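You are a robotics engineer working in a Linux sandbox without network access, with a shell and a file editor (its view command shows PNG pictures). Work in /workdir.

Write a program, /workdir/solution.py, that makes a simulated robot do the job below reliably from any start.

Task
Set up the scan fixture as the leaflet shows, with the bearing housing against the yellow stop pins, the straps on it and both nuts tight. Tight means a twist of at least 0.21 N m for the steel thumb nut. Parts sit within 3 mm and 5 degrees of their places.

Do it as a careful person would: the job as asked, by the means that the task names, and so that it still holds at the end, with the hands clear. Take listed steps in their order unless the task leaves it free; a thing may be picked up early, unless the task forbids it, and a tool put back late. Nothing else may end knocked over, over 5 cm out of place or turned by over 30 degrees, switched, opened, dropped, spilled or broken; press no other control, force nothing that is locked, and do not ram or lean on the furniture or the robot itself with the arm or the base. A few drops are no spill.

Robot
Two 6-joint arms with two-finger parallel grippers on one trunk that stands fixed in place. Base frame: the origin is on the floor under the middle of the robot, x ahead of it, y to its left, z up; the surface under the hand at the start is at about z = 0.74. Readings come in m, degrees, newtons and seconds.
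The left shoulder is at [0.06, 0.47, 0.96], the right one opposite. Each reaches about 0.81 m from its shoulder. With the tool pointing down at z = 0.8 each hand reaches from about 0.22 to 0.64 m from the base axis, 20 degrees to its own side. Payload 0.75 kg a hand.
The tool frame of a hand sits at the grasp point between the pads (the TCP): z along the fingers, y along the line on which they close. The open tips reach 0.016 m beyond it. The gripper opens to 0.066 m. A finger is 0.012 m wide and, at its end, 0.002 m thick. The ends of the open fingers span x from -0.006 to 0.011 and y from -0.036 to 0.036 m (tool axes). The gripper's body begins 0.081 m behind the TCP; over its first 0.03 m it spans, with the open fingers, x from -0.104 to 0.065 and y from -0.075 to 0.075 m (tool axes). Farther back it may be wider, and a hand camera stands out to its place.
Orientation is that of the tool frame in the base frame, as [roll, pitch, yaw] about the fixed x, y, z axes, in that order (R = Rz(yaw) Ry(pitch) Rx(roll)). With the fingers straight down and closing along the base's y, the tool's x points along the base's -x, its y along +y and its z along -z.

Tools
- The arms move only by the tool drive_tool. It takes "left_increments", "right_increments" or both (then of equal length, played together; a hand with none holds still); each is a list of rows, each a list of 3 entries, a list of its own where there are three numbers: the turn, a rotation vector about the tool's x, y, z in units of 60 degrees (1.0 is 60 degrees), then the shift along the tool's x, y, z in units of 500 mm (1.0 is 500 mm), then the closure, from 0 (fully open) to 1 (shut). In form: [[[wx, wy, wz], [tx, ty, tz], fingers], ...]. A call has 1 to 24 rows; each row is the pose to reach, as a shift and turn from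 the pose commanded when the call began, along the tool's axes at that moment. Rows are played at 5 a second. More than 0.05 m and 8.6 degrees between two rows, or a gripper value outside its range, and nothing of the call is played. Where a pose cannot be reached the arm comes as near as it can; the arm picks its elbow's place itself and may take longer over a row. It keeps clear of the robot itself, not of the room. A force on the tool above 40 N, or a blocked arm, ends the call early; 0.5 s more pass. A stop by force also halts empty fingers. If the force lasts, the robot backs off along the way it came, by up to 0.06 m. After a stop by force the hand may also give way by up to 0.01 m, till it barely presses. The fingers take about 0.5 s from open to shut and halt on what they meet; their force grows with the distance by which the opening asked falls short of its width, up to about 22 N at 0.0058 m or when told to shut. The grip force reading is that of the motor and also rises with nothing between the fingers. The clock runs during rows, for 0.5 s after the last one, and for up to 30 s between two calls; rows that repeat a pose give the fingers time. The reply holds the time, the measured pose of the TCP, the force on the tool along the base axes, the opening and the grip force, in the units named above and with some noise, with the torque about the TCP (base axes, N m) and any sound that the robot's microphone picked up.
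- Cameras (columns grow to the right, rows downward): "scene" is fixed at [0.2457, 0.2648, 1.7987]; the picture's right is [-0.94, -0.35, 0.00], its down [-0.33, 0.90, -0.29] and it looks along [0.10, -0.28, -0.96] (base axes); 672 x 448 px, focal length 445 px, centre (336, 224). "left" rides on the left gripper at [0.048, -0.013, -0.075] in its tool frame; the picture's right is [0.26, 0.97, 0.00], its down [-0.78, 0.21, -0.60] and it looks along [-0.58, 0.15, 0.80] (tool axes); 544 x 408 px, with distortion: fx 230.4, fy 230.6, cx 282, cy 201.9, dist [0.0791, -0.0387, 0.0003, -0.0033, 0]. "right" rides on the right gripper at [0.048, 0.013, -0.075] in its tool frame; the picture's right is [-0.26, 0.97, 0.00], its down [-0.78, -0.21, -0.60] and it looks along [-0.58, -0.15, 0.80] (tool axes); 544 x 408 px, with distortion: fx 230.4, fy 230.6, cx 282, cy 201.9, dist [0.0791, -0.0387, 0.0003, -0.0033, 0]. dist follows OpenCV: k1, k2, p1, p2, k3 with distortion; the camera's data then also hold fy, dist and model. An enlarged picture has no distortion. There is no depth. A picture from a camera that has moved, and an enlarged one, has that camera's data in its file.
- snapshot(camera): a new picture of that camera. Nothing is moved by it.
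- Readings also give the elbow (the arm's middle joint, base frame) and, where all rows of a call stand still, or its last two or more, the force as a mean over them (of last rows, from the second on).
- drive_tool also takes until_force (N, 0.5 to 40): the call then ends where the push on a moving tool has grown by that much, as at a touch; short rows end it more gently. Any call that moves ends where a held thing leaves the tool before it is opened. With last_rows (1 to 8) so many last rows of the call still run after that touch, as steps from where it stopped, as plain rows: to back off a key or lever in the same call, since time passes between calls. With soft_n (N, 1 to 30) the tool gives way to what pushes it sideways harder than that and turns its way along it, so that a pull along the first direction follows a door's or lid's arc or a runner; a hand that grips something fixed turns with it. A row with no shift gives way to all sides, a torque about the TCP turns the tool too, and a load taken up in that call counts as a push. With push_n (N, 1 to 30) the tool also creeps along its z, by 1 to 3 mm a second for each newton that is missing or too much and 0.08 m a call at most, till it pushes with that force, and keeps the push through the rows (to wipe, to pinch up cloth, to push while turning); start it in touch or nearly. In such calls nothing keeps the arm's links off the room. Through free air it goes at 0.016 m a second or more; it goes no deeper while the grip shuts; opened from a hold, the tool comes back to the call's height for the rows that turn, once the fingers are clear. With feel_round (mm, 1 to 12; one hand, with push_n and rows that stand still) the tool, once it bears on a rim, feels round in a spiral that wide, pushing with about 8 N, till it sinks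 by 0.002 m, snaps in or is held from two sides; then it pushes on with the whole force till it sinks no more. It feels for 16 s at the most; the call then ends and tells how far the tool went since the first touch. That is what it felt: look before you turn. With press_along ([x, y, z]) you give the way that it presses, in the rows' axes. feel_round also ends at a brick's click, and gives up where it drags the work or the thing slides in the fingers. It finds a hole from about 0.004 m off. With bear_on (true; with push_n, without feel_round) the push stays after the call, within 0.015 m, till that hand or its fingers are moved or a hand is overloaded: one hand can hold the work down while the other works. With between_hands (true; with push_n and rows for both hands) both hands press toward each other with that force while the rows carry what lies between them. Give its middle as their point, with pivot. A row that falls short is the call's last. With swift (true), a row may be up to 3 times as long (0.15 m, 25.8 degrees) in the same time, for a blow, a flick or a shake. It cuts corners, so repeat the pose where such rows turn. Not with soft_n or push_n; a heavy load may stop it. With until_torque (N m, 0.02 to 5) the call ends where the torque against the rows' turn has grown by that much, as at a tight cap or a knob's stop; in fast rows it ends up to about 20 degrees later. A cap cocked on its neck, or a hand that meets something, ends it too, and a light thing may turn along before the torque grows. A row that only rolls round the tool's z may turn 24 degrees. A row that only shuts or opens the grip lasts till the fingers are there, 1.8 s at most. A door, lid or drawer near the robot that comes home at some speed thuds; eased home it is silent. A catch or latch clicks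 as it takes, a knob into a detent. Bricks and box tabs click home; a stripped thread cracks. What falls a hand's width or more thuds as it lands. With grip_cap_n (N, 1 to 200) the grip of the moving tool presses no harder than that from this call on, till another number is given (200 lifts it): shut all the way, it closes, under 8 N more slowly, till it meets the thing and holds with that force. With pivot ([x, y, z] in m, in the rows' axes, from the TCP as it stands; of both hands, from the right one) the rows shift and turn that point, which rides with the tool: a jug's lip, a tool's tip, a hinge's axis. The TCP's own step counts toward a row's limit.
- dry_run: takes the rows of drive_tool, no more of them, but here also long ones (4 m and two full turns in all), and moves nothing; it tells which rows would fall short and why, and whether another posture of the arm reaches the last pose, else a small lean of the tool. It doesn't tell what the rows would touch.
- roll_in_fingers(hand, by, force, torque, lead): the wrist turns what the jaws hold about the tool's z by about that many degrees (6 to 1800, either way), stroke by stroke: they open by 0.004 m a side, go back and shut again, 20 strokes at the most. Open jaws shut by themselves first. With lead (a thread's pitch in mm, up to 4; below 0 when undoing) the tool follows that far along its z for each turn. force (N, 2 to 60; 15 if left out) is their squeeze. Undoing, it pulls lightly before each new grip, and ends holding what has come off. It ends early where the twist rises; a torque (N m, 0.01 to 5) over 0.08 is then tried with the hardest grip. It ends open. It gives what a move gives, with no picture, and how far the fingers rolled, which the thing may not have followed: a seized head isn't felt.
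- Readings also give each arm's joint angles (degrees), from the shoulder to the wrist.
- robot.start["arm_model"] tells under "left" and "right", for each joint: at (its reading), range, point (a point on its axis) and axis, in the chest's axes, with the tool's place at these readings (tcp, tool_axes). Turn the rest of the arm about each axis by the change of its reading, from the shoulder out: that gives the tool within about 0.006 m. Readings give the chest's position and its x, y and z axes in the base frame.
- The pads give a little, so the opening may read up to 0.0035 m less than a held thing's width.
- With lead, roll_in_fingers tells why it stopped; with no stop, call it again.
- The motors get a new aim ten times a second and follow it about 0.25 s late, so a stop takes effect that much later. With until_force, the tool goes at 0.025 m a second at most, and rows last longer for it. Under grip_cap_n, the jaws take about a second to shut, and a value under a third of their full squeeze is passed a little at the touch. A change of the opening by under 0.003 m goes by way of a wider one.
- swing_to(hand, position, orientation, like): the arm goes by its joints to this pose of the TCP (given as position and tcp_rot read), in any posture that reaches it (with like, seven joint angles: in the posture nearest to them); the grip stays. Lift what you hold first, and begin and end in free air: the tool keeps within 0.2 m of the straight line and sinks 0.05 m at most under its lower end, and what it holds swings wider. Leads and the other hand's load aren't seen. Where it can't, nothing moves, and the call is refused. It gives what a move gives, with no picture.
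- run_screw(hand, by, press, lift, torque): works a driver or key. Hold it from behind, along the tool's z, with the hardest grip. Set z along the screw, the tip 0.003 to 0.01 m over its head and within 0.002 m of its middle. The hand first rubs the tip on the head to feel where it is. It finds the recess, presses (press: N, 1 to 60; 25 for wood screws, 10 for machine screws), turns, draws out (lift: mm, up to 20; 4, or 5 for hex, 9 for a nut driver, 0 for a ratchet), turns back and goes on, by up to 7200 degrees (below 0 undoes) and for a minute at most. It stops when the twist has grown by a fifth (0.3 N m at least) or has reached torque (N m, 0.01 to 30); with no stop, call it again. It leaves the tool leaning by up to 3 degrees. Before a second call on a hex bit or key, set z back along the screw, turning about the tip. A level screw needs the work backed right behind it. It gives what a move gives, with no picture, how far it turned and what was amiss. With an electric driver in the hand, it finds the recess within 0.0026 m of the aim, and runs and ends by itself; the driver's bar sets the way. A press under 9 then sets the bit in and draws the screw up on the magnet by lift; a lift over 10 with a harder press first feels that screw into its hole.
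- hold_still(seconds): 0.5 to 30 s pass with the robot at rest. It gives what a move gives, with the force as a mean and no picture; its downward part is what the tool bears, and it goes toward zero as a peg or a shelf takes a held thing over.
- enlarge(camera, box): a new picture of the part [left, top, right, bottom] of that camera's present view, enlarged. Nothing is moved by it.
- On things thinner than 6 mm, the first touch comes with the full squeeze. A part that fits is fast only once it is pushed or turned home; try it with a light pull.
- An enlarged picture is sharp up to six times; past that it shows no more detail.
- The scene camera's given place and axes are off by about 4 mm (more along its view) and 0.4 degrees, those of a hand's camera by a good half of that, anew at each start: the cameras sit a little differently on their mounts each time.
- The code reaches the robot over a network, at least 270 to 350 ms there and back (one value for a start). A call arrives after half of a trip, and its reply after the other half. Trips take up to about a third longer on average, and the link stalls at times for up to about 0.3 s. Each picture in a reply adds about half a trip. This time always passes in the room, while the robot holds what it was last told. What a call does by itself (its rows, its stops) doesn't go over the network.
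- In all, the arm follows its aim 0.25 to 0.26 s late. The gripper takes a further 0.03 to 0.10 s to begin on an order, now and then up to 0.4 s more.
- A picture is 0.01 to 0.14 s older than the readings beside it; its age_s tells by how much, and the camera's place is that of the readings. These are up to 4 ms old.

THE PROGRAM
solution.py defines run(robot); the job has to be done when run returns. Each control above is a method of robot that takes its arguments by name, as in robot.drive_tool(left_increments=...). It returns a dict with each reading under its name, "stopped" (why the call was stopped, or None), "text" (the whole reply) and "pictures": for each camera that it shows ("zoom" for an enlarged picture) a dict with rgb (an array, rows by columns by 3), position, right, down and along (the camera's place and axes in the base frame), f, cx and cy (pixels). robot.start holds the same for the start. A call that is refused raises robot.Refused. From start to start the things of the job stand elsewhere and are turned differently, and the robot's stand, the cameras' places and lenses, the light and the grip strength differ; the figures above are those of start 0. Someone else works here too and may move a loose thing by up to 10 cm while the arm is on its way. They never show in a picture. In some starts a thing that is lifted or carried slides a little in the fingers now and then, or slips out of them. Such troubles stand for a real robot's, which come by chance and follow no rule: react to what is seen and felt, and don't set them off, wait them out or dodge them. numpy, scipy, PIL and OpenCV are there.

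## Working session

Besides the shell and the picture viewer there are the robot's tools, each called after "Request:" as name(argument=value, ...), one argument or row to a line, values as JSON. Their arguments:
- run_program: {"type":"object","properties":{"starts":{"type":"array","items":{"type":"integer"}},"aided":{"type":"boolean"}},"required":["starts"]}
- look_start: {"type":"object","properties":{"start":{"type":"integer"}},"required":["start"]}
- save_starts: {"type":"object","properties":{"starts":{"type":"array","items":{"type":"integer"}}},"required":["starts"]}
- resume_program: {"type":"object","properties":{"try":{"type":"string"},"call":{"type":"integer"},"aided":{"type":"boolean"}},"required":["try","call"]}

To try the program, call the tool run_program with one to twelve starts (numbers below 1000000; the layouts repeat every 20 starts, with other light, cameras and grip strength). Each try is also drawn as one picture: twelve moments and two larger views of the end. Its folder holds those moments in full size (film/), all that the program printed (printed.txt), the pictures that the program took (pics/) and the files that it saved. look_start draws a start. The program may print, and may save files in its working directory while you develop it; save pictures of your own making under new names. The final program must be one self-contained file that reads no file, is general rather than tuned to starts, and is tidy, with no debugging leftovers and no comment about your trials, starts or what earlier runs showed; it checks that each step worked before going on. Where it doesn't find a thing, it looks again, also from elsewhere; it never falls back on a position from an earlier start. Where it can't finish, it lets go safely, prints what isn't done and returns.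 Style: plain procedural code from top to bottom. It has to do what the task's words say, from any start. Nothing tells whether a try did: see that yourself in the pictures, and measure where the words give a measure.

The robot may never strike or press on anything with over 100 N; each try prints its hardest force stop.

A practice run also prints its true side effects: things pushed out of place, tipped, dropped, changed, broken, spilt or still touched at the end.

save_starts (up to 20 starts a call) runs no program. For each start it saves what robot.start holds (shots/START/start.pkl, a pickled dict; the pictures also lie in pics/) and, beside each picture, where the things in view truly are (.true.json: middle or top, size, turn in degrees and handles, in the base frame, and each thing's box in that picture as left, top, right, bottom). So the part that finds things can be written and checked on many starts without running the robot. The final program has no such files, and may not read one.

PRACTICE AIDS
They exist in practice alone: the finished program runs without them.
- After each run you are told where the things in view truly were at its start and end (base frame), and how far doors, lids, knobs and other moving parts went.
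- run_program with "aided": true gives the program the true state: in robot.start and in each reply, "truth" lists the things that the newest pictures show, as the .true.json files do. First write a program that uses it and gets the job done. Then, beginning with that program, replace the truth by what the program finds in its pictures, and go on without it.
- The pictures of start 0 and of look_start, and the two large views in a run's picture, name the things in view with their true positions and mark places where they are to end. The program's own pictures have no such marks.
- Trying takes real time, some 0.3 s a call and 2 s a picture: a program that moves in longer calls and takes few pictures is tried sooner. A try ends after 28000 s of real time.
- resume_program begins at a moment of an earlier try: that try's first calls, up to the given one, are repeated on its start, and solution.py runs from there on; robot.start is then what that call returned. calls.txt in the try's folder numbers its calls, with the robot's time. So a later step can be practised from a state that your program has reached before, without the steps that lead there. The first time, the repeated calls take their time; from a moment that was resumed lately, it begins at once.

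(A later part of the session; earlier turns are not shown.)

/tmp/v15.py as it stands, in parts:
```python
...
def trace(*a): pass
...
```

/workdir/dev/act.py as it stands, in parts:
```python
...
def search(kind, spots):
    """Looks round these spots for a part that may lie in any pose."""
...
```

Request:
run_program(
  starts=[2000,2001,2002,2003,2004,2005,2006,2007,2008,2009,2010,2011],
  aided=true,
)

```text
start 2000: the program ran to its end; ended at 1912 s after 760 calls; force stops 0; side effects: none; picture: runs/021_start2000/film.png
truly, at the start (base frame, m): red standoff middle [0.439, 0.291, 0.769], turned -114.0 degrees; rest button middle [0.393, 0.311, 0.762], turned -114.0 degrees; yellow stop pin middle [0.441, -0.216, 0.781], turned -106.0 degrees; red standoff middle [0.42, 0.247, 0.769], turned -114.0 degrees; rest button middle [0.374, 0.267, 0.762], turned -114.0 degrees; yellow stop pin middle [0.427, -0.262, 0.781], turned -106.0 degrees; red standoff middle [0.401, 0.203, 0.769], turned -114.0 degrees; rest button middle [0.355, 0.223, 0.762], turned -114.0 degrees; yellow stop pin middle [0.414, -0.308, 0.781], turned -106.0 degrees; white target post middle [0.393, -0.202, 0.774], turned -106.0 degrees; white target post middle [0.379, -0.248, 0.774], turned -106.0 degrees; white target post middle [0.366, -0.294, 0.774], turned -106.0 degrees; white target post middle [0.352, -0.341, 0.774], turned -106.0 degrees; bearing housing middle [0.596, 0.294, 0.76], turned -69.0 degrees; clamp sleeve middle [0.542, -0.215, 0.762], turned -106.0 degrees; green clamp strap middle [0.617, -0.207, 0.745], turned -98.0 degrees
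truly, at the end (base frame, m): yellow stop pin middle [0.638, -0.04, 0.776], turned -114.0 degrees; yellow stop pin middle [0.598, 0.081, 0.777], turned -74.0 degrees; red standoff middle [0.598, 0.0, 0.763], turned -136.0 degrees; yellow stop pin middle [0.638, 0.04, 0.776], turned -69.0 degrees; white target post middle [0.478, -0.119, 0.769], turned -106.0 degrees; white target post middle [0.638, -0.119, 0.769], turned -150.0 degrees; white target post middle [0.478, 0.12, 0.769], turned -46.0 degrees; white target post middle [0.638, 0.12, 0.769], turned -95.0 degrees; bearing housing middle [0.558, 0.001, 0.814], turned -90.0 degrees; clamp sleeve middle [0.518, -0.099, 0.778], turned -95.0 degrees; green clamp strap middle [0.519, 0.081, 0.805], turned -90.0 degrees; clamp sleeve middle [0.517, 0.1, 0.778], turned -84.0 degrees; green clamp strap middle [0.518, -0.08, 0.805], turned 90.0 degrees; steel thumb nut middle [0.518, -0.1, 0.826], turned -110.0 degrees; steel thumb nut middle [0.518, 0.1, 0.826], turned -15.0 degrees; long peg block middle [0.396, -0.278, 0.75], turned -106.0 degrees

start 2001: the program ran to its end; ended at 1932 s after 757 calls; force stops 0; side effects: none; picture: runs/021_start2001/film.png
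truly, at the start (base frame, m): red standoff middle [0.495, 0.336, 0.769], turned -107.0 degrees; rest button middle [0.447, 0.351, 0.762], turned -107.0 degrees; yellow stop pin middle [0.531, -0.216, 0.781], turned -104.0 degrees; red standoff middle [0.48, 0.29, 0.769], turned -107.0 degrees; rest button middle [0.433, 0.305, 0.762], turned -107.0 degrees; yellow stop pin middle [0.52, -0.263, 0.781], turned -104.0 degrees; red standoff middle [0.466, 0.244, 0.769], turned -107.0 degrees; rest button middle [0.418, 0.259, 0.762], turned -107.0 degrees; yellow stop pin middle [0.508, -0.309, 0.781], turned -104.0 degrees; white target post middle [0.483, -0.204, 0.774], turned -104.0 degrees; white target post middle [0.471, -0.25, 0.774], turned -104.0 degrees; white target post middle [0.459, -0.297, 0.774], turned -104.0 degrees; white target post middle [0.448, -0.343, 0.774], turned -104.0 degrees; bearing housing middle [0.643, 0.29, 0.76], turned -82.0 degrees; clamp sleeve middle [0.588, -0.215, 0.762], turned -93.0 degrees; green clamp strap middle [0.652, -0.234, 0.745], turned -105.0 degrees
truly, at the end (base frame, m): yellow stop pin middle [0.639, -0.04, 0.777], turned -118.0 degrees; yellow stop pin middle [0.598, 0.081, 0.777], turned -65.0 degrees; yellow stop pin middle [0.638, 0.04, 0.776], turned -104.0 degrees; white target post middle [0.638, -0.12, 0.769], turned -136.0 degrees; white target post middle [0.478, -0.12, 0.769], turned -84.0 degrees; white target post middle [0.478, 0.12, 0.769], turned 26.0 degrees; white target post middle [0.638, 0.12, 0.769], turned 30.0 degrees; bearing housing middle [0.559, 0.001, 0.814], turned -89.0 degrees; clamp sleeve middle [0.518, -0.1, 0.778], turned -60.0 degrees; green clamp strap middle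 [0.517, 0.08, 0.805], turned -92.0 degrees; green clamp strap middle [0.518, -0.081, 0.805], turned 90.0 degrees; steel thumb nut middle [0.518, -0.1, 0.826], turned -82.0 degrees; steel thumb nut middle [0.518, 0.1, 0.826], turned -46.0 degrees; short peg block middle [0.456, 0.298, 0.75], turned -107.0 degrees; long peg block middle [0.49, -0.28, 0.75], turned -104.0 degrees

start 2002: the program ran to its end; ended at 2479 s after 863 calls; force stops 0; side effects: none; picture: runs/021_start2002/film.png
truly, at the start (base frame, m): red standoff middle [0.408, 0.239, 0.769], turned -105.0 degrees; rest button middle [0.36, 0.251, 0.762], turned -105.0 degrees; yellow stop pin middle [0.395, -0.198, 0.781], turned -72.0 degrees; red standoff middle [0.396, 0.192, 0.769], turned -105.0 degrees; rest button middle [0.348, 0.205, 0.762], turned -105.0 degrees; yellow stop pin middle [0.411, -0.244, 0.781], turned -72.0 degrees; red standoff middle [0.384, 0.146, 0.769], turned -105.0 degrees; rest button middle [0.335, 0.158, 0.762], turned -105.0 degrees; yellow stop pin middle [0.426, -0.289, 0.781], turned -72.0 degrees; white target post middle [0.348, -0.214, 0.774], turned -72.0 degrees; white target post middle [0.363, -0.26, 0.774], turned -72.0 degrees; white target post middle [0.378, -0.305, 0.774], turned -72.0 degrees; white target post middle [0.394, -0.351, 0.774], turned -72.0 degrees; bearing housing middle [0.628, 0.325, 0.76], turned -101.0 degrees; clamp sleeve middle [0.615, -0.2, 0.762], turned -89.0 degrees; green clamp strap middle [0.545, -0.214, 0.745], turned -122.0 degrees
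truly, at the end (base frame, m): yellow stop pin middle [0.598, 0.081, 0.777], turned -49.0 degrees; yellow stop pin middle [0.638, 0.04, 0.776], turned -84.0 degrees; yellow stop pin middle [0.638, -0.04, 0.777], turned -111.0 degrees; white target post middle [0.478, -0.12, 0.769], turned -73.0 degrees; white target post middle [0.638, -0.119, 0.769], turned -115.0 degrees; white target post middle [0.478, 0.12, 0.769], turned -54.0 degrees; white target post middle [0.638, 0.12, 0.769], turned 2.0 degrees; bearing housing middle [0.558, 0.002, 0.814], turned -90.0 degrees; clamp sleeve middle [0.519, -0.1, 0.778], turned -77.0 degrees; green clamp strap middle [0.518, 0.081, 0.805], turned -90.0 degrees; clamp sleeve middle [0.518, 0.1, 0.778], turned -42.0 degrees; green clamp strap middle [0.519, -0.08, 0.805], turned 89.0 degrees; steel thumb nut middle [0.518, -0.1, 0.826], turned -81.0 degrees; steel thumb nut middle [0.518, 0.1, 0.826], turned -87.0 degrees; long peg block middle [0.394, -0.274, 0.75], turned -72.0 degrees; short peg block middle [0.372, 0.199, 0.75], turned -105.0 degrees

start 2003: the program ran to its end; ended at 2102 s after 782 calls; force stops 0; side effects: none; picture: runs/021_start2003/film.png
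truly, at the start (base frame, m): red standoff middle [0.426, 0.177, 0.769], turned -103.0 degrees; rest button middle [0.377, 0.188, 0.762], turned -103.0 degrees; yellow stop pin middle [0.509, -0.244, 0.781], turned -92.0 degrees; red standoff middle [0.415, 0.13, 0.769], turned -103.0 degrees; rest button middle [0.366, 0.141, 0.762], turned -103.0 degrees; yellow stop pin middle [0.507, -0.292, 0.781], turned -92.0 degrees; red standoff middle [0.404, 0.083, 0.769], turned -103.0 degrees; rest button middle [0.355, 0.095, 0.762], turned -103.0 degrees; yellow stop pin middle [0.505, -0.34, 0.781], turned -92.0 degrees; white target post middle [0.459, -0.242, 0.774], turned -92.0 degrees; white target post middle [0.457, -0.29, 0.774], turned -92.0 degrees; white target post middle [0.455, -0.338, 0.774], turned -92.0 degrees; white target post middle [0.453, -0.386, 0.774], turned -92.0 degrees; bearing housing middle [0.602, 0.286, 0.76], turned -77.0 degrees; clamp sleeve middle [0.697, -0.141, 0.762], turned -127.0 degrees; green clamp strap middle [0.705, -0.22, 0.745], turned -106.0 degrees
truly, at the end (base frame, m): yellow stop pin middle [0.638, -0.04, 0.776], turned -113.0 degrees; yellow stop pin middle [0.598, 0.081, 0.777], turned -52.0 degrees; yellow stop pin middle [0.638, 0.04, 0.776], turned -79.0 degrees; white target post middle [0.478, -0.12, 0.769], turned -82.0 degrees; white target post middle [0.638, -0.12, 0.769], turned -115.0 degrees; white target post middle [0.478, 0.12, 0.769], turned -44.0 degrees; white target post middle [0.638, 0.12, 0.769], turned -85.0 degrees; bearing housing middle [0.558, 0.001, 0.814], turned -90.0 degrees; clamp sleeve middle [0.519, -0.1, 0.778], turned -136.0 degrees; green clamp strap middle [0.518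, -0.081, 0.805], turned 90.0 degrees; clamp sleeve middle [0.518, 0.1, 0.778], turned -31.0 degrees; green clamp strap middle [0.518, 0.08, 0.805], turned -90.0 degrees; steel thumb nut middle [0.518, 0.1, 0.826], turned -53.0 degrees; steel thumb nut middle [0.518, -0.1, 0.826], turned -51.0 degrees; long peg block middle [0.481, -0.315, 0.75], turned -92.0 degrees; short peg block middle [0.39, 0.136, 0.75], turned -103.0 degrees

start 2004: the program ran to its end; ended at 2862 s after 953 calls; force stops 0; side effects: none; picture: runs/021_start2004/film.png
truly, at the start (base frame, m): red standoff middle [0.422, 0.164, 0.769], turned -127.0 degrees; rest button middle [0.382, 0.194, 0.762], turned -127.0 degrees; yellow stop pin middle [0.397, -0.162, 0.781], turned -80.0 degrees; red standoff middle [0.393, 0.126, 0.769], turned -127.0 degrees; rest button middle [0.353, 0.156, 0.762], turned -127.0 degrees; yellow stop pin middle [0.406, -0.21, 0.781], turned -80.0 degrees; red standoff middle [0.364, 0.087, 0.769], turned -127.0 degrees; rest button middle [0.324, 0.117, 0.762], turned -127.0 degrees; yellow stop pin middle [0.414, -0.257, 0.781], turned -80.0 degrees; white target post middle [0.348, -0.171, 0.774], turned -80.0 degrees; white target post middle [0.356, -0.218, 0.774], turned -80.0 degrees; white target post middle [0.365, -0.266, 0.774], turned -80.0 degrees; white target post middle [0.373, -0.313, 0.774], turned -80.0 degrees; bearing housing middle [0.568, 0.259, 0.76], turned -96.0 degrees; clamp sleeve middle [0.585, -0.205, 0.762], turned -87.0 degrees; green clamp strap middle [0.654, -0.208, 0.745], turned -96.0 degrees
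truly, at the end (base frame, m): yellow stop pin middle [0.638, 0.04, 0.776], turned -57.0 degrees; red standoff middle [0.518, -0.04, 0.763], turned -175.0 degrees; yellow stop pin middle [0.639, -0.04, 0.777], turned -51.0 degrees; yellow stop pin middle [0.598, 0.081, 0.777], turned -50.0 degrees; white target post middle [0.638, 0.12, 0.769], turned -130.0 degrees; white target post middle [0.478, 0.12, 0.769], turned -61.0 degrees; white target post middle [0.638, -0.12, 0.769], turned -43.0 degrees; white target post middle [0.478, -0.12, 0.769], turned -66.0 degrees; bearing housing middle [0.559, 0.001, 0.814], turned -89.0 degrees; clamp sleeve middle [0.518, -0.1, 0.778], turned -71.0 degrees; green clamp strap middle [0.518, -0.081, 0.805], turned 90.0 degrees; clamp sleeve middle [0.518, 0.1, 0.778], turned -9.0 degrees; green clamp strap middle [0.518, 0.081, 0.805], turned -88.0 degrees; steel thumb nut middle [0.518, 0.1, 0.826], turned -22.0 degrees; steel thumb nut middle [0.518, -0.1, 0.826], turned -74.0 degrees; long peg block middle [0.385, -0.238, 0.75], turned -80.0 degrees

start 2005: the program ran to its end; ended at 1710 s after 713 calls; force stops 0; side effects: none; picture: runs/021_start2005/film.png
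truly, at the start (base frame, m): red standoff middle [0.426, 0.194, 0.769], turned -103.0 degrees; rest button middle [0.377, 0.205, 0.762], turned -103.0 degrees; yellow stop pin middle [0.444, -0.238, 0.781], turned -76.0 degrees; red standoff middle [0.415, 0.147, 0.769], turned -103.0 degrees; rest button middle [0.367, 0.158, 0.762], turned -103.0 degrees; yellow stop pin middle [0.455, -0.285, 0.781], turned -76.0 degrees; red standoff middle [0.405, 0.1, 0.769], turned -103.0 degrees; rest button middle [0.356, 0.111, 0.762], turned -103.0 degrees; yellow stop pin middle [0.467, -0.331, 0.781], turned -76.0 degrees; white target post middle [0.396, -0.25, 0.774], turned -76.0 degrees; white target post middle [0.407, -0.296, 0.774], turned -76.0 degrees; white target post middle [0.418, -0.343, 0.774], turned -76.0 degrees; white target post middle [0.429, -0.39, 0.774], turned -76.0 degrees; bearing housing middle [0.624, 0.307, 0.76], turned -58.0 degrees; clamp sleeve middle [0.549, -0.184, 0.762], turned -75.0 degrees; green clamp strap middle [0.671, -0.197, 0.745], turned -125.0 degrees
truly, at the end (base frame, m): yellow stop pin middle [0.638, -0.04, 0.777], turned -37.0 degrees; yellow stop pin middle [0.638, 0.04, 0.776], turned -82.0 degrees; yellow stop pin middle [0.598, 0.081, 0.777], turned -36.0 degrees; white target post middle [0.638, -0.12, 0.769], turned -57.0 degrees; white target post middle [0.478, -0.12, 0.769], turned -63.0 degrees; white target post middle [0.478, 0.12, 0.769], turned -51.0 degrees; white target post middle [0.638, 0.12, 0.769], turned -7.0 degrees; bearing housing middle [0.558, 0.002, 0.814], turned -89.0 degrees; clamp sleeve middle [0.518, 0.1, 0.778], turned -31.0 degrees; green clamp strap middle [0.518, -0.081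, 0.805], turned 90.0 degrees; clamp sleeve middle [0.518, -0.1, 0.778], turned -48.0 degrees; green clamp strap middle [0.519, 0.08, 0.806], turned -89.0 degrees; steel thumb nut middle [0.518, 0.1, 0.826], turned -24.0 degrees; steel thumb nut middle [0.518, -0.1, 0.826], turned -64.0 degrees; long peg block middle [0.437, -0.314, 0.75], turned -76.0 degrees; short peg block middle [0.391, 0.153, 0.75], turned -103.0 degrees

start 2006: the program ran to its end; ended at 1721 s after 722 calls; force stops 0; side effects: none; picture: runs/021_start2006/film.png
truly, at the start (base frame, m): red standoff middle [0.459, 0.324, 0.769], turned -58.0 degrees; rest button middle [0.417, 0.298, 0.762], turned -58.0 degrees; yellow stop pin middle [0.444, -0.223, 0.781], turned -76.0 degrees; red standoff middle [0.484, 0.284, 0.769], turned -58.0 degrees; rest button middle [0.442, 0.257, 0.762], turned -58.0 degrees; yellow stop pin middle [0.455, -0.27, 0.781], turned -76.0 degrees; red standoff middle [0.51, 0.243, 0.769], turned -58.0 degrees; rest button middle [0.467, 0.216, 0.762], turned -58.0 degrees; yellow stop pin middle [0.467, -0.316, 0.781], turned -76.0 degrees; white target post middle [0.395, -0.235, 0.774], turned -76.0 degrees; white target post middle [0.407, -0.282, 0.774], turned -76.0 degrees; white target post middle [0.418, -0.328, 0.774], turned -76.0 degrees; white target post middle [0.43, -0.375, 0.774], turned -76.0 degrees; bearing housing middle [0.643, 0.239, 0.76], turned -88.0 degrees; clamp sleeve middle [0.606, -0.183, 0.762], turned -97.0 degrees; green clamp strap middle [0.676, -0.212, 0.745], turned -112.0 degrees
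truly, at the end (base frame, m): yellow stop pin middle [0.638, -0.04, 0.776], turned -42.0 degrees; yellow stop pin middle [0.638, 0.04, 0.776], turned -52.0 degrees; yellow stop pin middle [0.598, 0.081, 0.777], turned -37.0 degrees; white target post middle [0.638, 0.12, 0.769], turned 137.0 degrees; white target post middle [0.478, -0.12, 0.769], turned -64.0 degrees; white target post middle [0.638, -0.12, 0.769], turned -107.0 degrees; white target post middle [0.478, 0.12, 0.769], turned -76.0 degrees; bearing housing middle [0.558, 0.002, 0.814], turned -90.0 degrees; clamp sleeve middle [0.518, -0.099, 0.778], turned -86.0 degrees; green clamp strap middle [0.518, 0.081, 0.805], turned -90.0 degrees; clamp sleeve middle [0.519, 0.1, 0.778], turned -62.0 degrees; green clamp strap middle [0.518, -0.081, 0.805], turned 90.0 degrees; steel thumb nut middle [0.518, 0.1, 0.826], turned -35.0 degrees; steel thumb nut middle [0.518, -0.1, 0.826], turned -63.0 degrees; long peg block middle [0.437, -0.299, 0.75], turned -76.0 degrees; short peg block middle [0.463, 0.27, 0.75], turned -58.0 degrees

start 2007: the program ran to its end; ended at 3789 s after 1241 calls; force stops 0; side effects: none; picture: runs/021_start2007/film.png
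truly, at the start (base frame, m): red standoff middle [0.437, 0.284, 0.769], turned -86.0 degrees; rest button middle [0.387, 0.28, 0.762], turned -86.0 degrees; yellow stop pin middle [0.428, -0.171, 0.781], turned -120.0 degrees; rest button middle [0.39, 0.233, 0.762], turned -86.0 degrees; yellow stop pin middle [0.404, -0.213, 0.781], turned -120.0 degrees; red standoff middle [0.443, 0.188, 0.769], turned -86.0 degrees; rest button middle [0.393, 0.185, 0.762], turned -86.0 degrees; yellow stop pin middle [0.38, -0.255, 0.781], turned -120.0 degrees; white target post middle [0.385, -0.147, 0.774], turned -120.0 degrees; white target post middle [0.361, -0.188, 0.774], turned -120.0 degrees; white target post middle [0.337, -0.23, 0.774], turned -120.0 degrees; white target post middle [0.313, -0.272, 0.774], turned -120.0 degrees; bearing housing middle [0.622, 0.288, 0.76], turned -103.0 degrees; clamp sleeve middle [0.585, -0.221, 0.762], turned -61.0 degrees; green clamp strap middle [0.651, -0.234, 0.745], turned -117.0 degrees; clamp sleeve middle [0.534, -0.262, 0.762], turned -108.0 degrees
truly, at the end (base frame, m): red standoff middle [0.518, 0.04, 0.763], turned -51.0 degrees; yellow stop pin middle [0.638, 0.04, 0.776], turned -100.0 degrees; yellow stop pin middle [0.598, 0.081, 0.777], turned -106.0 degrees; red standoff middle [0.518, -0.04, 0.763], turned -58.0 degrees; yellow stop pin middle [0.638, -0.04, 0.777], turned -140.0 degrees; white target post middle [0.638, 0.12, 0.769], turned -80.0 degrees; white target post middle [0.478, 0.12, 0.769], turned -153.0 degrees; white target post middle [0.478, -0.12, 0.769], turned -121.0 degrees; white target post middle [0.638, -0.12, 0.769], turned 25.0 degrees; bearing housing middle [0.558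, 0.001, 0.814], turned -89.0 degrees; clamp sleeve middle [0.518, -0.1, 0.778], turned -47.0 degrees; green clamp strap middle [0.518, 0.081, 0.805], turned -90.0 degrees; clamp sleeve middle [0.518, 0.1, 0.778], turned -59.0 degrees; green clamp strap middle [0.518, -0.081, 0.805], turned 92.0 degrees; steel thumb nut middle [0.518, -0.1, 0.826], turned 106.0 degrees; steel thumb nut middle [0.518, 0.1, 0.826], turned -15.0 degrees

start 2008: the program ran to its end; ended at 1605 s after 649 calls; force stops 0; side effects: none; picture: runs/021_start2008/film.png
truly, at the start (base frame, m): red standoff middle [0.527, 0.332, 0.769], turned -95.0 degrees; rest button middle [0.477, 0.336, 0.762], turned -95.0 degrees; yellow stop pin middle [0.428, -0.198, 0.781], turned -86.0 degrees; red standoff middle [0.523, 0.284, 0.769], turned -95.0 degrees; rest button middle [0.473, 0.288, 0.762], turned -95.0 degrees; yellow stop pin middle [0.431, -0.246, 0.781], turned -86.0 degrees; red standoff middle [0.519, 0.236, 0.769], turned -95.0 degrees; rest button middle [0.469, 0.241, 0.762], turned -95.0 degrees; yellow stop pin middle [0.435, -0.294, 0.781], turned -86.0 degrees; white target post middle [0.378, -0.201, 0.774], turned -86.0 degrees; white target post middle [0.381, -0.249, 0.774], turned -86.0 degrees; white target post middle [0.385, -0.297, 0.774], turned -86.0 degrees; white target post middle [0.388, -0.345, 0.774], turned -86.0 degrees; bearing housing middle [0.653, 0.247, 0.76], turned -90.0 degrees; clamp sleeve middle [0.579, -0.186, 0.762], turned -62.0 degrees; green clamp strap middle [0.584, -0.273, 0.745], turned -84.0 degrees
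truly, at the end (base frame, m): yellow stop pin middle [0.639, -0.04, 0.777], turned -59.0 degrees; red standoff middle [0.518, -0.04, 0.763], turned -150.0 degrees; yellow stop pin middle [0.598, 0.081, 0.777], turned -56.0 degrees; red standoff middle [0.598, 0.0, 0.763], turned -130.0 degrees; yellow stop pin middle [0.638, 0.04, 0.776], turned -54.0 degrees; white target post middle [0.638, 0.12, 0.769], turned -83.0 degrees; white target post middle [0.478, -0.119, 0.769], turned -81.0 degrees; white target post middle [0.638, -0.119, 0.769], turned -122.0 degrees; white target post middle [0.478, 0.12, 0.769], turned -130.0 degrees; bearing housing middle [0.559, 0.001, 0.814], turned -89.0 degrees; clamp sleeve middle [0.518, -0.099, 0.778], turned -51.0 degrees; green clamp strap middle [0.518, 0.081, 0.805], turned -90.0 degrees; clamp sleeve middle [0.518, 0.1, 0.778], turned -33.0 degrees; green clamp strap middle [0.518, -0.08, 0.805], turned 90.0 degrees; steel thumb nut middle [0.518, -0.1, 0.826], turned -44.0 degrees; steel thumb nut middle [0.518, 0.1, 0.826], turned -51.0 degrees

start 2009: the program ran to its end; ended at 3202 s after 1078 calls; force stops 0; side effects: none; picture: runs/021_start2009/film.png
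truly, at the start (base frame, m): red standoff middle [0.482, 0.305, 0.769], turned -89.0 degrees; rest button middle [0.432, 0.304, 0.762], turned -89.0 degrees; yellow stop pin middle [0.407, -0.173, 0.781], turned -77.0 degrees; red standoff middle [0.484, 0.257, 0.769], turned -89.0 degrees; rest button middle [0.434, 0.256, 0.762], turned -89.0 degrees; yellow stop pin middle [0.418, -0.22, 0.781], turned -77.0 degrees; red standoff middle [0.485, 0.209, 0.769], turned -89.0 degrees; rest button middle [0.435, 0.208, 0.762], turned -89.0 degrees; yellow stop pin middle [0.429, -0.267, 0.781], turned -77.0 degrees; white target post middle [0.358, -0.184, 0.774], turned -77.0 degrees; white target post middle [0.369, -0.231, 0.774], turned -77.0 degrees; white target post middle [0.38, -0.278, 0.774], turned -77.0 degrees; white target post middle [0.391, -0.325, 0.774], turned -77.0 degrees; bearing housing middle [0.64, 0.31, 0.76], turned -97.0 degrees; clamp sleeve middle [0.495, -0.218, 0.762], turned -75.0 degrees; green clamp strap middle [0.626, -0.207, 0.745], turned -71.0 degrees
truly, at the end (base frame, m): yellow stop pin middle [0.638, 0.04, 0.776], turned -61.0 degrees; red standoff middle [0.598, 0.0, 0.763], turned -110.0 degrees; yellow stop pin middle [0.638, -0.04, 0.777], turned -46.0 degrees; yellow stop pin middle [0.598, 0.081, 0.777], turned -37.0 degrees; white target post middle [0.638, 0.12, 0.769], turned -62.0 degrees; white target post middle [0.478, -0.12, 0.769], turned -72.0 degrees; white target post middle [0.638, -0.12, 0.769], turned 104.0 degrees; white target post middle [0.478, 0.12, 0.769], turned -85.0 degrees; bearing housing middle [0.559, 0.001, 0.814], turned -90.0 degrees; clamp sleeve middle [0.518, 0.1, 0.778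], turned -35.0 degrees; green clamp strap middle [0.518, -0.081, 0.805], turned 90.0 degrees; clamp sleeve middle [0.518, -0.1, 0.778], turned -82.0 degrees; green clamp strap middle [0.518, 0.08, 0.805], turned -90.0 degrees; steel thumb nut middle [0.518, 0.1, 0.826], turned 160.0 degrees; steel thumb nut middle [0.518, -0.1, 0.826], turned 155.0 degrees; long peg block middle [0.399, -0.249, 0.75], turned -77.0 degrees

start 2010: the program ran to its end; ended at 3426 s after 1120 calls; force stops 1, the hardest at 40 N; side effects: fx nut0 on the floor; picture: runs/021_start2010/film.png
truly, at the start (base frame, m): red standoff middle [0.493, 0.307, 0.769], turned -92.0 degrees; rest button middle [0.443, 0.309, 0.762], turned -92.0 degrees; yellow stop pin middle [0.416, -0.175, 0.781], turned -106.0 degrees; red standoff middle [0.491, 0.259, 0.769], turned -92.0 degrees; rest button middle [0.441, 0.261, 0.762], turned -92.0 degrees; yellow stop pin middle [0.403, -0.221, 0.781], turned -106.0 degrees; red standoff middle [0.489, 0.211, 0.769], turned -92.0 degrees; rest button middle [0.439, 0.213, 0.762], turned -92.0 degrees; yellow stop pin middle [0.39, -0.267, 0.781], turned -106.0 degrees; white target post middle [0.368, -0.161, 0.774], turned -106.0 degrees; white target post middle [0.355, -0.207, 0.774], turned -106.0 degrees; white target post middle [0.342, -0.254, 0.774], turned -106.0 degrees; white target post middle [0.329, -0.3, 0.774], turned -106.0 degrees; bearing housing middle [0.637, 0.282, 0.76], turned -86.0 degrees; clamp sleeve middle [0.61, -0.213, 0.762], turned -92.0 degrees; green clamp strap middle [0.68, -0.217, 0.745], turned -105.0 degrees
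truly, at the end (base frame, m): yellow stop pin middle [0.638, -0.039, 0.776], turned -140.0 degrees; yellow stop pin middle [0.598, 0.081, 0.777], turned -102.0 degrees; red standoff middle [0.518, -0.04, 0.763], turned -142.0 degrees; yellow stop pin middle [0.638, 0.04, 0.776], turned -79.0 degrees; white target post middle [0.638, 0.12, 0.769], turned -70.0 degrees; white target post middle [0.478, -0.12, 0.769], turned -106.0 degrees; white target post middle [0.638, -0.12, 0.769], turned -160.0 degrees; white target post middle [0.478, 0.12, 0.769], turned -133.0 degrees; bearing housing middle [0.558, 0.001, 0.814], turned -90.0 degrees; clamp sleeve middle [0.518, -0.099, 0.778], turned -79.0 degrees; green clamp strap middle [0.518, 0.082, 0.805], turned -90.0 degrees; clamp sleeve middle [0.519, 0.1, 0.778], turned -48.0 degrees; green clamp strap middle [0.518, -0.081, 0.805], turned 90.0 degrees; steel thumb nut middle [0.518, 0.1, 0.826], turned -33.0 degrees; long peg block middle [0.372, -0.237, 0.75], turned -106.0 degrees; short peg block middle [0.466, 0.26, 0.75], turned -92.0 degrees
TROUBLE a nut cannot be found

start 2011: the program ran to its end; ended at 2272 s after 809 calls; force stops 0; side effects: none; picture: runs/021_start2011/film.png
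truly, at the start (base frame, m): red standoff middle [0.469, 0.328, 0.769], turned -92.0 degrees; rest button middle [0.419, 0.33, 0.762], turned -92.0 degrees; yellow stop pin middle [0.402, -0.082, 0.781], turned -79.0 degrees; red standoff middle [0.468, 0.28, 0.769], turned -92.0 degrees; rest button middle [0.418, 0.282, 0.762], turned -92.0 degrees; yellow stop pin middle [0.411, -0.129, 0.781], turned -79.0 degrees; red standoff middle [0.466, 0.232, 0.769], turned -92.0 degrees; rest button middle [0.416, 0.234, 0.762], turned -92.0 degrees; yellow stop pin middle [0.42, -0.177, 0.781], turned -79.0 degrees; white target post middle [0.353, -0.092, 0.774], turned -79.0 degrees; white target post middle [0.362, -0.139, 0.774], turned -79.0 degrees; white target post middle [0.371, -0.186, 0.774], turned -79.0 degrees; white target post middle [0.381, -0.233, 0.774], turned -79.0 degrees; bearing housing middle [0.614, 0.302, 0.76], turned -81.0 degrees; clamp sleeve middle [0.553, -0.173, 0.762], turned -94.0 degrees; green clamp strap middle [0.684, -0.227, 0.745], turned -102.0 degrees
truly, at the end (base frame, m): yellow stop pin middle [0.638, 0.04, 0.776], turned -35.0 degrees; yellow stop pin middle [0.598, 0.08, 0.777], turned -52.0 degrees; yellow stop pin middle [0.638, -0.04, 0.776], turned -111.0 degrees; white target post middle [0.638, 0.12, 0.769], turned 110.0 degrees; white target post middle [0.478, 0.12, 0.769], turned -75.0 degrees; white target post middle [0.478, -0.12, 0.769], turned -82.0 degrees; white target post middle [0.638, -0.12, 0.769], turned -113.0 degrees; bearing housing middle [0.558, 0.001, 0.814], turned -90.0 degrees; clamp sleeve middle [0.518, 0.1, 0.778], turned -72.0 degrees; green clamp strap middle [0.517, 0.08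, 0.805], turned -93.0 degrees; clamp sleeve middle [0.518, -0.1, 0.778], turned -82.0 degrees; green clamp strap middle [0.518, -0.081, 0.805], turned 89.0 degrees; steel thumb nut middle [0.518, 0.1, 0.826], turned -65.0 degrees; steel thumb nut middle [0.518, -0.1, 0.826], turned -25.0 degrees; short peg block middle [0.443, 0.282, 0.75], turned -92.0 degrees; long peg block middle [0.391, -0.158, 0.75], turned -79.0 degrees
```

```bash
cd /workdir; cat > dev/digest.py <<'EOF'
import sys,re,glob
for r in sorted(glob.glob('/workdir/runs/%s_start*'%sys.argv[1]),key=lambda r:int(r.split('start')[-1])):
    out=[];cur=None
    for l in open(r+'/trace.txt'):
        w=l.split()
        if len(w)<2: continue
        m=re.search(r"checkpoint \d+ \((\d+), '(\w+)'",l)
        if m or w[1]=='wall':
            if cur and re.search('[A-Z!]',cur[2]): out.append('%s@%d+%d:%s'%(cur[0],cur[1],float(w[0])-cur[1],cur[2]))
            if m: cur=[m.group(2),float(w[0]),'']
            continue
        if not cur: continue
        c={'DROPPED':'D' if 'INJ' in l else 'N','search':'s','closer':'c','nudge':'U','take':'t','STUCK':'K','TROUBLE':'!','SITS':'A','fed':'f','hop':'h','housing':'m'}.get(w[1],'')
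        if w[1]=='no': c='G'
        if w[1]=='not': c='M'
        if w[1]=='stopped' and 'force' in l: c='F'
        if c=='c':
            z=re.findall(r'\[([^\]]*)\]',l)[1].split(); import math; c='c(%d,%s)'%(round(math.degrees(math.acos(max(-1,min(1,float(z[2])))))),re.search(r'\] (-?[0-9.]+) ',l.split('closer')[1]).group(1)[1:])
        cur[2]+=c
    print(r.split('start')[-1],' '.join(out))
EOF
python dev/digest.py 021
```

```text
2000 strap@681+164:tDsc(0,.67)ttf strap@845+181:tDsc(0,.64)ttf nut@1027+157:ttDsc(0,.64)tf nut@1184+157:tDsc(180,.7)ttf post@1341+156:tDsc(0,.79)tftf post@1497+249:tDsc(80,.82)Usc(80,.86)tf post@1746+129:tDsc(0,.83)tf
2001 strap@728+134:tDsc(0,.74)tf strap@862+218:tDsc(0,.83)tNsc(0,.76)tf nut@1081+164:tDsc(180,.67)ttf post@1308+285:tDssssc(80,.76)tftf post@1594+155:tDsc(80,.83)tfff post@1782+149:tDAsc(0,.89)tf
2002 housing@640+142:tDsc(0,.78)thhm strap@782+168:tDsc(0,.61)ttf strap@951+401:tDsc(0,.62)tNsc(0,.59)ttNsc(0,.71)tf nut@1352+869:tNsc(0,.41)sc(20,.41)ssssssssssssssssssttDsc(0,.59)tf
2003 housing@640+212:tDsc(0,.76)thhhhhhhhhmhhhhhm strap@853+177:tDsc(0,.66)ttf strap@1030+319:tDsc(180,.77)ttAsc(0,.85)tf nut@1350+335:ttDsc(0,.52)sc(0,.47)ssc(95,.27)stf post@1733+167:tDsc(80,.74)tftf post@1900+133:tDsc(81,.72)tf
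2004 sleeve@522+439:ttNAsc(91,.41)sc(130,.44)ssc(172,.4)sc(90,.77)Usc(90,.95)ttf strap@1059+672:Msc(0,.73)tDssssssc(22,.77)Usc(0,.7)Usc(0,.76)ttf strap@1732+202:tDsc(0,.83)ttf nut@1935+161:tDsc(0,.66)ttff nut@2096+115:tDsc(0,.64)tf post@2212+418:tDssc(33,.37)ssssc(79,.8)tAtf post@2631+153:tDsc(0,.77)tff
2005 strap@645+132:tDsc(0,.68)tf strap@777+348:tNsc(91,.68)Usc(0,.74)ttNsc(0,.66)tf nut@1126+156:tDsc(0,.62)tAtf nut@1282+111:tDsc(0,.63)tf post@1536+139:tDsc(0,.8)tff
2006 strap@672+161:tDsc(0,.77)ttf strap@834+172:tDsc(0,.8)ttf nut@1006+139:tDsc(0,.63)ttf nut@1146+132:tDAsc(0,.62)tf post@1278+226:tDsc(180,.89)tAtffff post@1588+132:tDsc(0,.78)tf
2007 strap@688+161:tDsc(0,.68)ttf strap@850+143:tDsc(0,.75)tf nut@993+143:tDsc(0,.61)ttf nut@1137+1976:tDsc(130,.41)ssc(180,.53)sc(55,.22)Msc(133,.35)sc(131,.36)sc(122,.36)sc(57,.36)ssssc(56,.42)sc(131,.38)sc(54,.36)sc(46,.35)sc(128,.33)sc(34,.3)sssssssc(55,.44)Msc(128,.37)sc(130,.37)sc(131,.36)sc(133,.36)sc(46,.39)sc(180,.54)tAsc(89,.55)sc(123,.3)stfffffffffffffKsc(180,.64)ttf post@3113+142:tDsc(0,.64)tf post@3255+137:tDsc(0,.78)tf post@3392+255:tDsc(180,.83)tAsc(80,.72)tf post@3647+140:tDAsc(0,.86)tf
2008 housing@588+223:tDsssc(18,.81)thhhhhm strap@811+160:ttDsc(0,.8)tf strap@972+194:ttDsc(0,.83)tf post@1269+172:tDsc(80,.82)tftf post@1475+129:tDsc(0,.87)tf
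2009 housing@555+236:tDsssc(8,.81)thhhhhhhm strap@791+174:ttDsc(0,.76)tf strap@966+187:tDsc(0,.79)ttf nut@1153+153:tDsc(8,.57)ttf nut@1307+169:tDsc(180,.69)ttff post@1571+1518:tDAsc(80,.8)Usc(80,.69)Usc(80,.72)Usc(80,.76)Usc(80,.69)Usc(80,.76)Usc(80,.72)Usc(80,.76)Usc(80,.77)Usc(80,.77)Usc(80,.72)Usc(81,.65)Usc(80,.73)Usc(80,.73)Usc(80,.71)Usc(80,.74)Usc(80,.91)tf post@3090+111:tDsc(0,.82)tf
2010 housing@625+232:tDsssc(32,.85)tFhhhhm strap@857+516:tNsc(0,.66)tDsssssssc(0,.63)ttf strap@1373+163:tDsc(0,.77)tf nut@1536+891:tDssc(126,.3)sc(92,.35)ssssssssc(94,.26)sssc(87,.31)sssssttf nut@2428+654:sssssssssssssssssss! post@3082+138:tDsc(0,.78)tf post@3302+122:tDsc(0,.8)tf
2011 strap@609+144:tDsc(0,.63)tfA strap@753+174:ttDsc(0,.81)tf nut@928+437:tDsc(91,.44)sssc(93,.3)ssc(87,.6)Usc(0,.63)ttf nut@1365+186:tDsc(8,.62)Msc(0,.64)tf post@1552+272:tDsc(80,.81)Usc(80,.87)tftf post@1862+372:tDAssssc(37,.28)ssc(80,.81)tf
```

```bash
cd /workdir; ls dev; wc -l dev/*.py; ls runs | tail -20
```

```text
act.py
an.py
build.sh
core.py
digest.py
droptest.py
e1.py
e10.py
e11.py
e12.py
e2.py
e3.py
e4.py
e5.py
e6.py
e7.py
e8.py
e9.py
ed.py
fallen.py
final.py
find.py
fingerfit.py
heldtest.py
kin.py
main.py
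mock.py
off.py
plan.py
plantest.py
plate.py
plate0.py
routetest.py
routetest2.py
shapes.py
slides.py
trace.py
tv.sh
vis0.py
   637 dev/act.py
     9 dev/an.py
   335 dev/core.py
    20 dev/digest.py
    24 dev/droptest.py
    48 dev/e1.py
    37 dev/e10.py
    17 dev/e11.py
    47 dev/e12.py
    61 dev/e2.py
    55 dev/e3.py
    31 dev/e4.py
    27 dev/e5.py
    21 dev/e6.py
    11 dev/e7.py
    28 dev/e8.py
    47 dev/e9.py
     8 dev/ed.py
   128 dev/fallen.py
    10 dev/final.py
   207 dev/find.py
    50 dev/fingerfit.py
    29 dev/heldtest.py
    42 dev/kin.py
    19 dev/main.py
    60 dev/mock.py
    15 dev/off.py
   241 dev/plan.py
    21 dev/plantest.py
   230 dev/plate.py
    83 dev/plate0.py
    17 dev/routetest.py
    20 dev/routetest2.py
   160 dev/shapes.py
    16 dev/slides.py
    45 dev/trace.py
    25 dev/vis0.py
  2881 total
019_start1011
019_start40
019_start41
019_start42
019_start43
019_start44
019_start45
020_start1008
021_start2000
021_start2001
021_start2002
021_start2003
021_start2004
021_start2005
021_start2006
021_start2007
021_start2008
021_start2009
021_start2010
021_start2011
```

```bash
cd /workdir; python dev/digest.py 021 | cut -c1-1500
```

```text
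2000 strap@681+164:tDsc(0,.67)ttf strap@845+181:tDsc(0,.64)ttf nut@1027+157:ttDsc(0,.64)tf nut@1184+157:tDsc(180,.7)ttf post@1341+156:tDsc(0,.79)tftf post@1497+249:tDsc(80,.82)Usc(80,.86)tf post@1746+129:tDsc(0,.83)tf
2001 strap@728+134:tDsc(0,.74)tf strap@862+218:tDsc(0,.83)tNsc(0,.76)tf nut@1081+164:tDsc(180,.67)ttf post@1308+285:tDssssc(80,.76)tftf post@1594+155:tDsc(80,.83)tfff post@1782+149:tDAsc(0,.89)tf
2002 housing@640+142:tDsc(0,.78)thhm strap@782+168:tDsc(0,.61)ttf strap@951+401:tDsc(0,.62)tNsc(0,.59)ttNsc(0,.71)tf nut@1352+869:tNsc(0,.41)sc(20,.41)ssssssssssssssssssttDsc(0,.59)tf
2003 housing@640+212:tDsc(0,.76)thhhhhhhhhmhhhhhm strap@853+177:tDsc(0,.66)ttf strap@1030+319:tDsc(180,.77)ttAsc(0,.85)tf nut@1350+335:ttDsc(0,.52)sc(0,.47)ssc(95,.27)stf post@1733+167:tDsc(80,.74)tftf post@1900+133:tDsc(81,.72)tf
2004 sleeve@522+439:ttNAsc(91,.41)sc(130,.44)ssc(172,.4)sc(90,.77)Usc(90,.95)ttf strap@1059+672:Msc(0,.73)tDssssssc(22,.77)Usc(0,.7)Usc(0,.76)ttf strap@1732+202:tDsc(0,.83)ttf nut@1935+161:tDsc(0,.66)ttff nut@2096+115:tDsc(0,.64)tf post@2212+418:tDssc(33,.37)ssssc(79,.8)tAtf post@2631+153:tDsc(0,.77)tff
2005 strap@645+132:tDsc(0,.68)tf strap@777+348:tNsc(91,.68)Usc(0,.74)ttNsc(0,.66)tf nut@1126+156:tDsc(0,.62)tAtf nut@1282+111:tDsc(0,.63)tf post@1536+139:tDsc(0,.8)tff
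2006 strap@672+161:tDsc(0,.77)ttf strap@834+172:tDsc(0,.8)ttf nut@1006+139:tDsc(0,.63)ttf nut@1146+132:tDAsc(0,.62)tf post@1278+226:tDsc(180,.89)tAtffff post@1588+132:tDsc(0,.78)tf
2007 strap@688+161:tDsc(0,.68)ttf strap@850+143:tDsc(0,.75)tf nut@993+143:tDsc(0,.61)ttf nut@1137+1976:tDsc(130,.41)ssc(180,.53)sc(55,.22)Msc(133,.35)sc(131,.36)sc(122,.36)sc(57,.36)ssssc(56,.42)sc(131,.38)sc(54,.36)sc(46,.35)sc(128,.33)sc(34,.3)sssssssc(55,.44)Msc(128,.37)sc(130,.37)sc(131,.36)sc(133,.36)sc(46,.39)sc(180,.54)tAsc(89,.55)sc(123,.3)stfffffffffffffKsc(180,.64)ttf post@3113+142:tDsc(0,.64)tf post@3255+137:tDsc(0,.78)tf post@3392+255:tDsc(180,.83)tAsc(80,.72)tf post@3647+140:tDAsc(0,.86)tf
2008 housing@588+223:tDsssc(18,.81)thhhhhm strap@811+160:ttDsc(0,.8)tf strap@972+194:ttDsc(0,.83)tf post@1269+172:tDsc(80,.82)tftf post@1475+129:tDsc(0,.87)tf
2009 housing@555+236:tDsssc(8,.81)thhhhhhhm strap@791+174:ttDsc(0,.76)tf strap@966+187:tDsc(0,.79)ttf nut@1153+153:tDsc(8,.57)ttf nut@1307+169:tDsc(180,.69)ttff post@1571+1518:tDAsc(80,.8)Usc(80,.69)Usc(80,.72)Usc(80,.76)Usc(80,.69)Usc(80,.76)Usc(80,.72)Usc(80,.76)Usc(80,.77)Usc(80,.77)Usc(80,.72)Usc(81,.65)Usc(80,.73)Usc(80,.73)Usc(80,.71)Usc(80,.74)Usc(80,.91)tf post@3090+111:tDsc(0,.82)tf
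2010 housing@625+232:tDsssc(32,.85)tFhhhhm strap@857+516:tNsc(0,.66)tDsssssssc(0,.63)ttf strap@1373+163:tDsc(0,.77)tf nut@1536+891:tDssc(126,.3)sc(92,.35)ssssssssc(94,.26)sssc(87,.31)sssssttf nut@2428+654:sssssssssssssssssss! post@3082+138:tDsc(0,.78)tf post@3302+122:tDsc(0,.8)tf
2011 strap@609+144:tDsc(0,.63)tfA strap@753+174:ttDsc(0,.81)tf nut@928+437:tDsc(91,.44)sssc(93,.3)ssc(87,.6)Usc(0,.63)ttf nut@1365+186:tDsc(8,.62)Msc(0,.64)tf post@1552+272:tDsc(80,.81)Usc(80,.87)tftf post@1862+372:tDAssssc(37,.28)ssc(80,.81)tf
```

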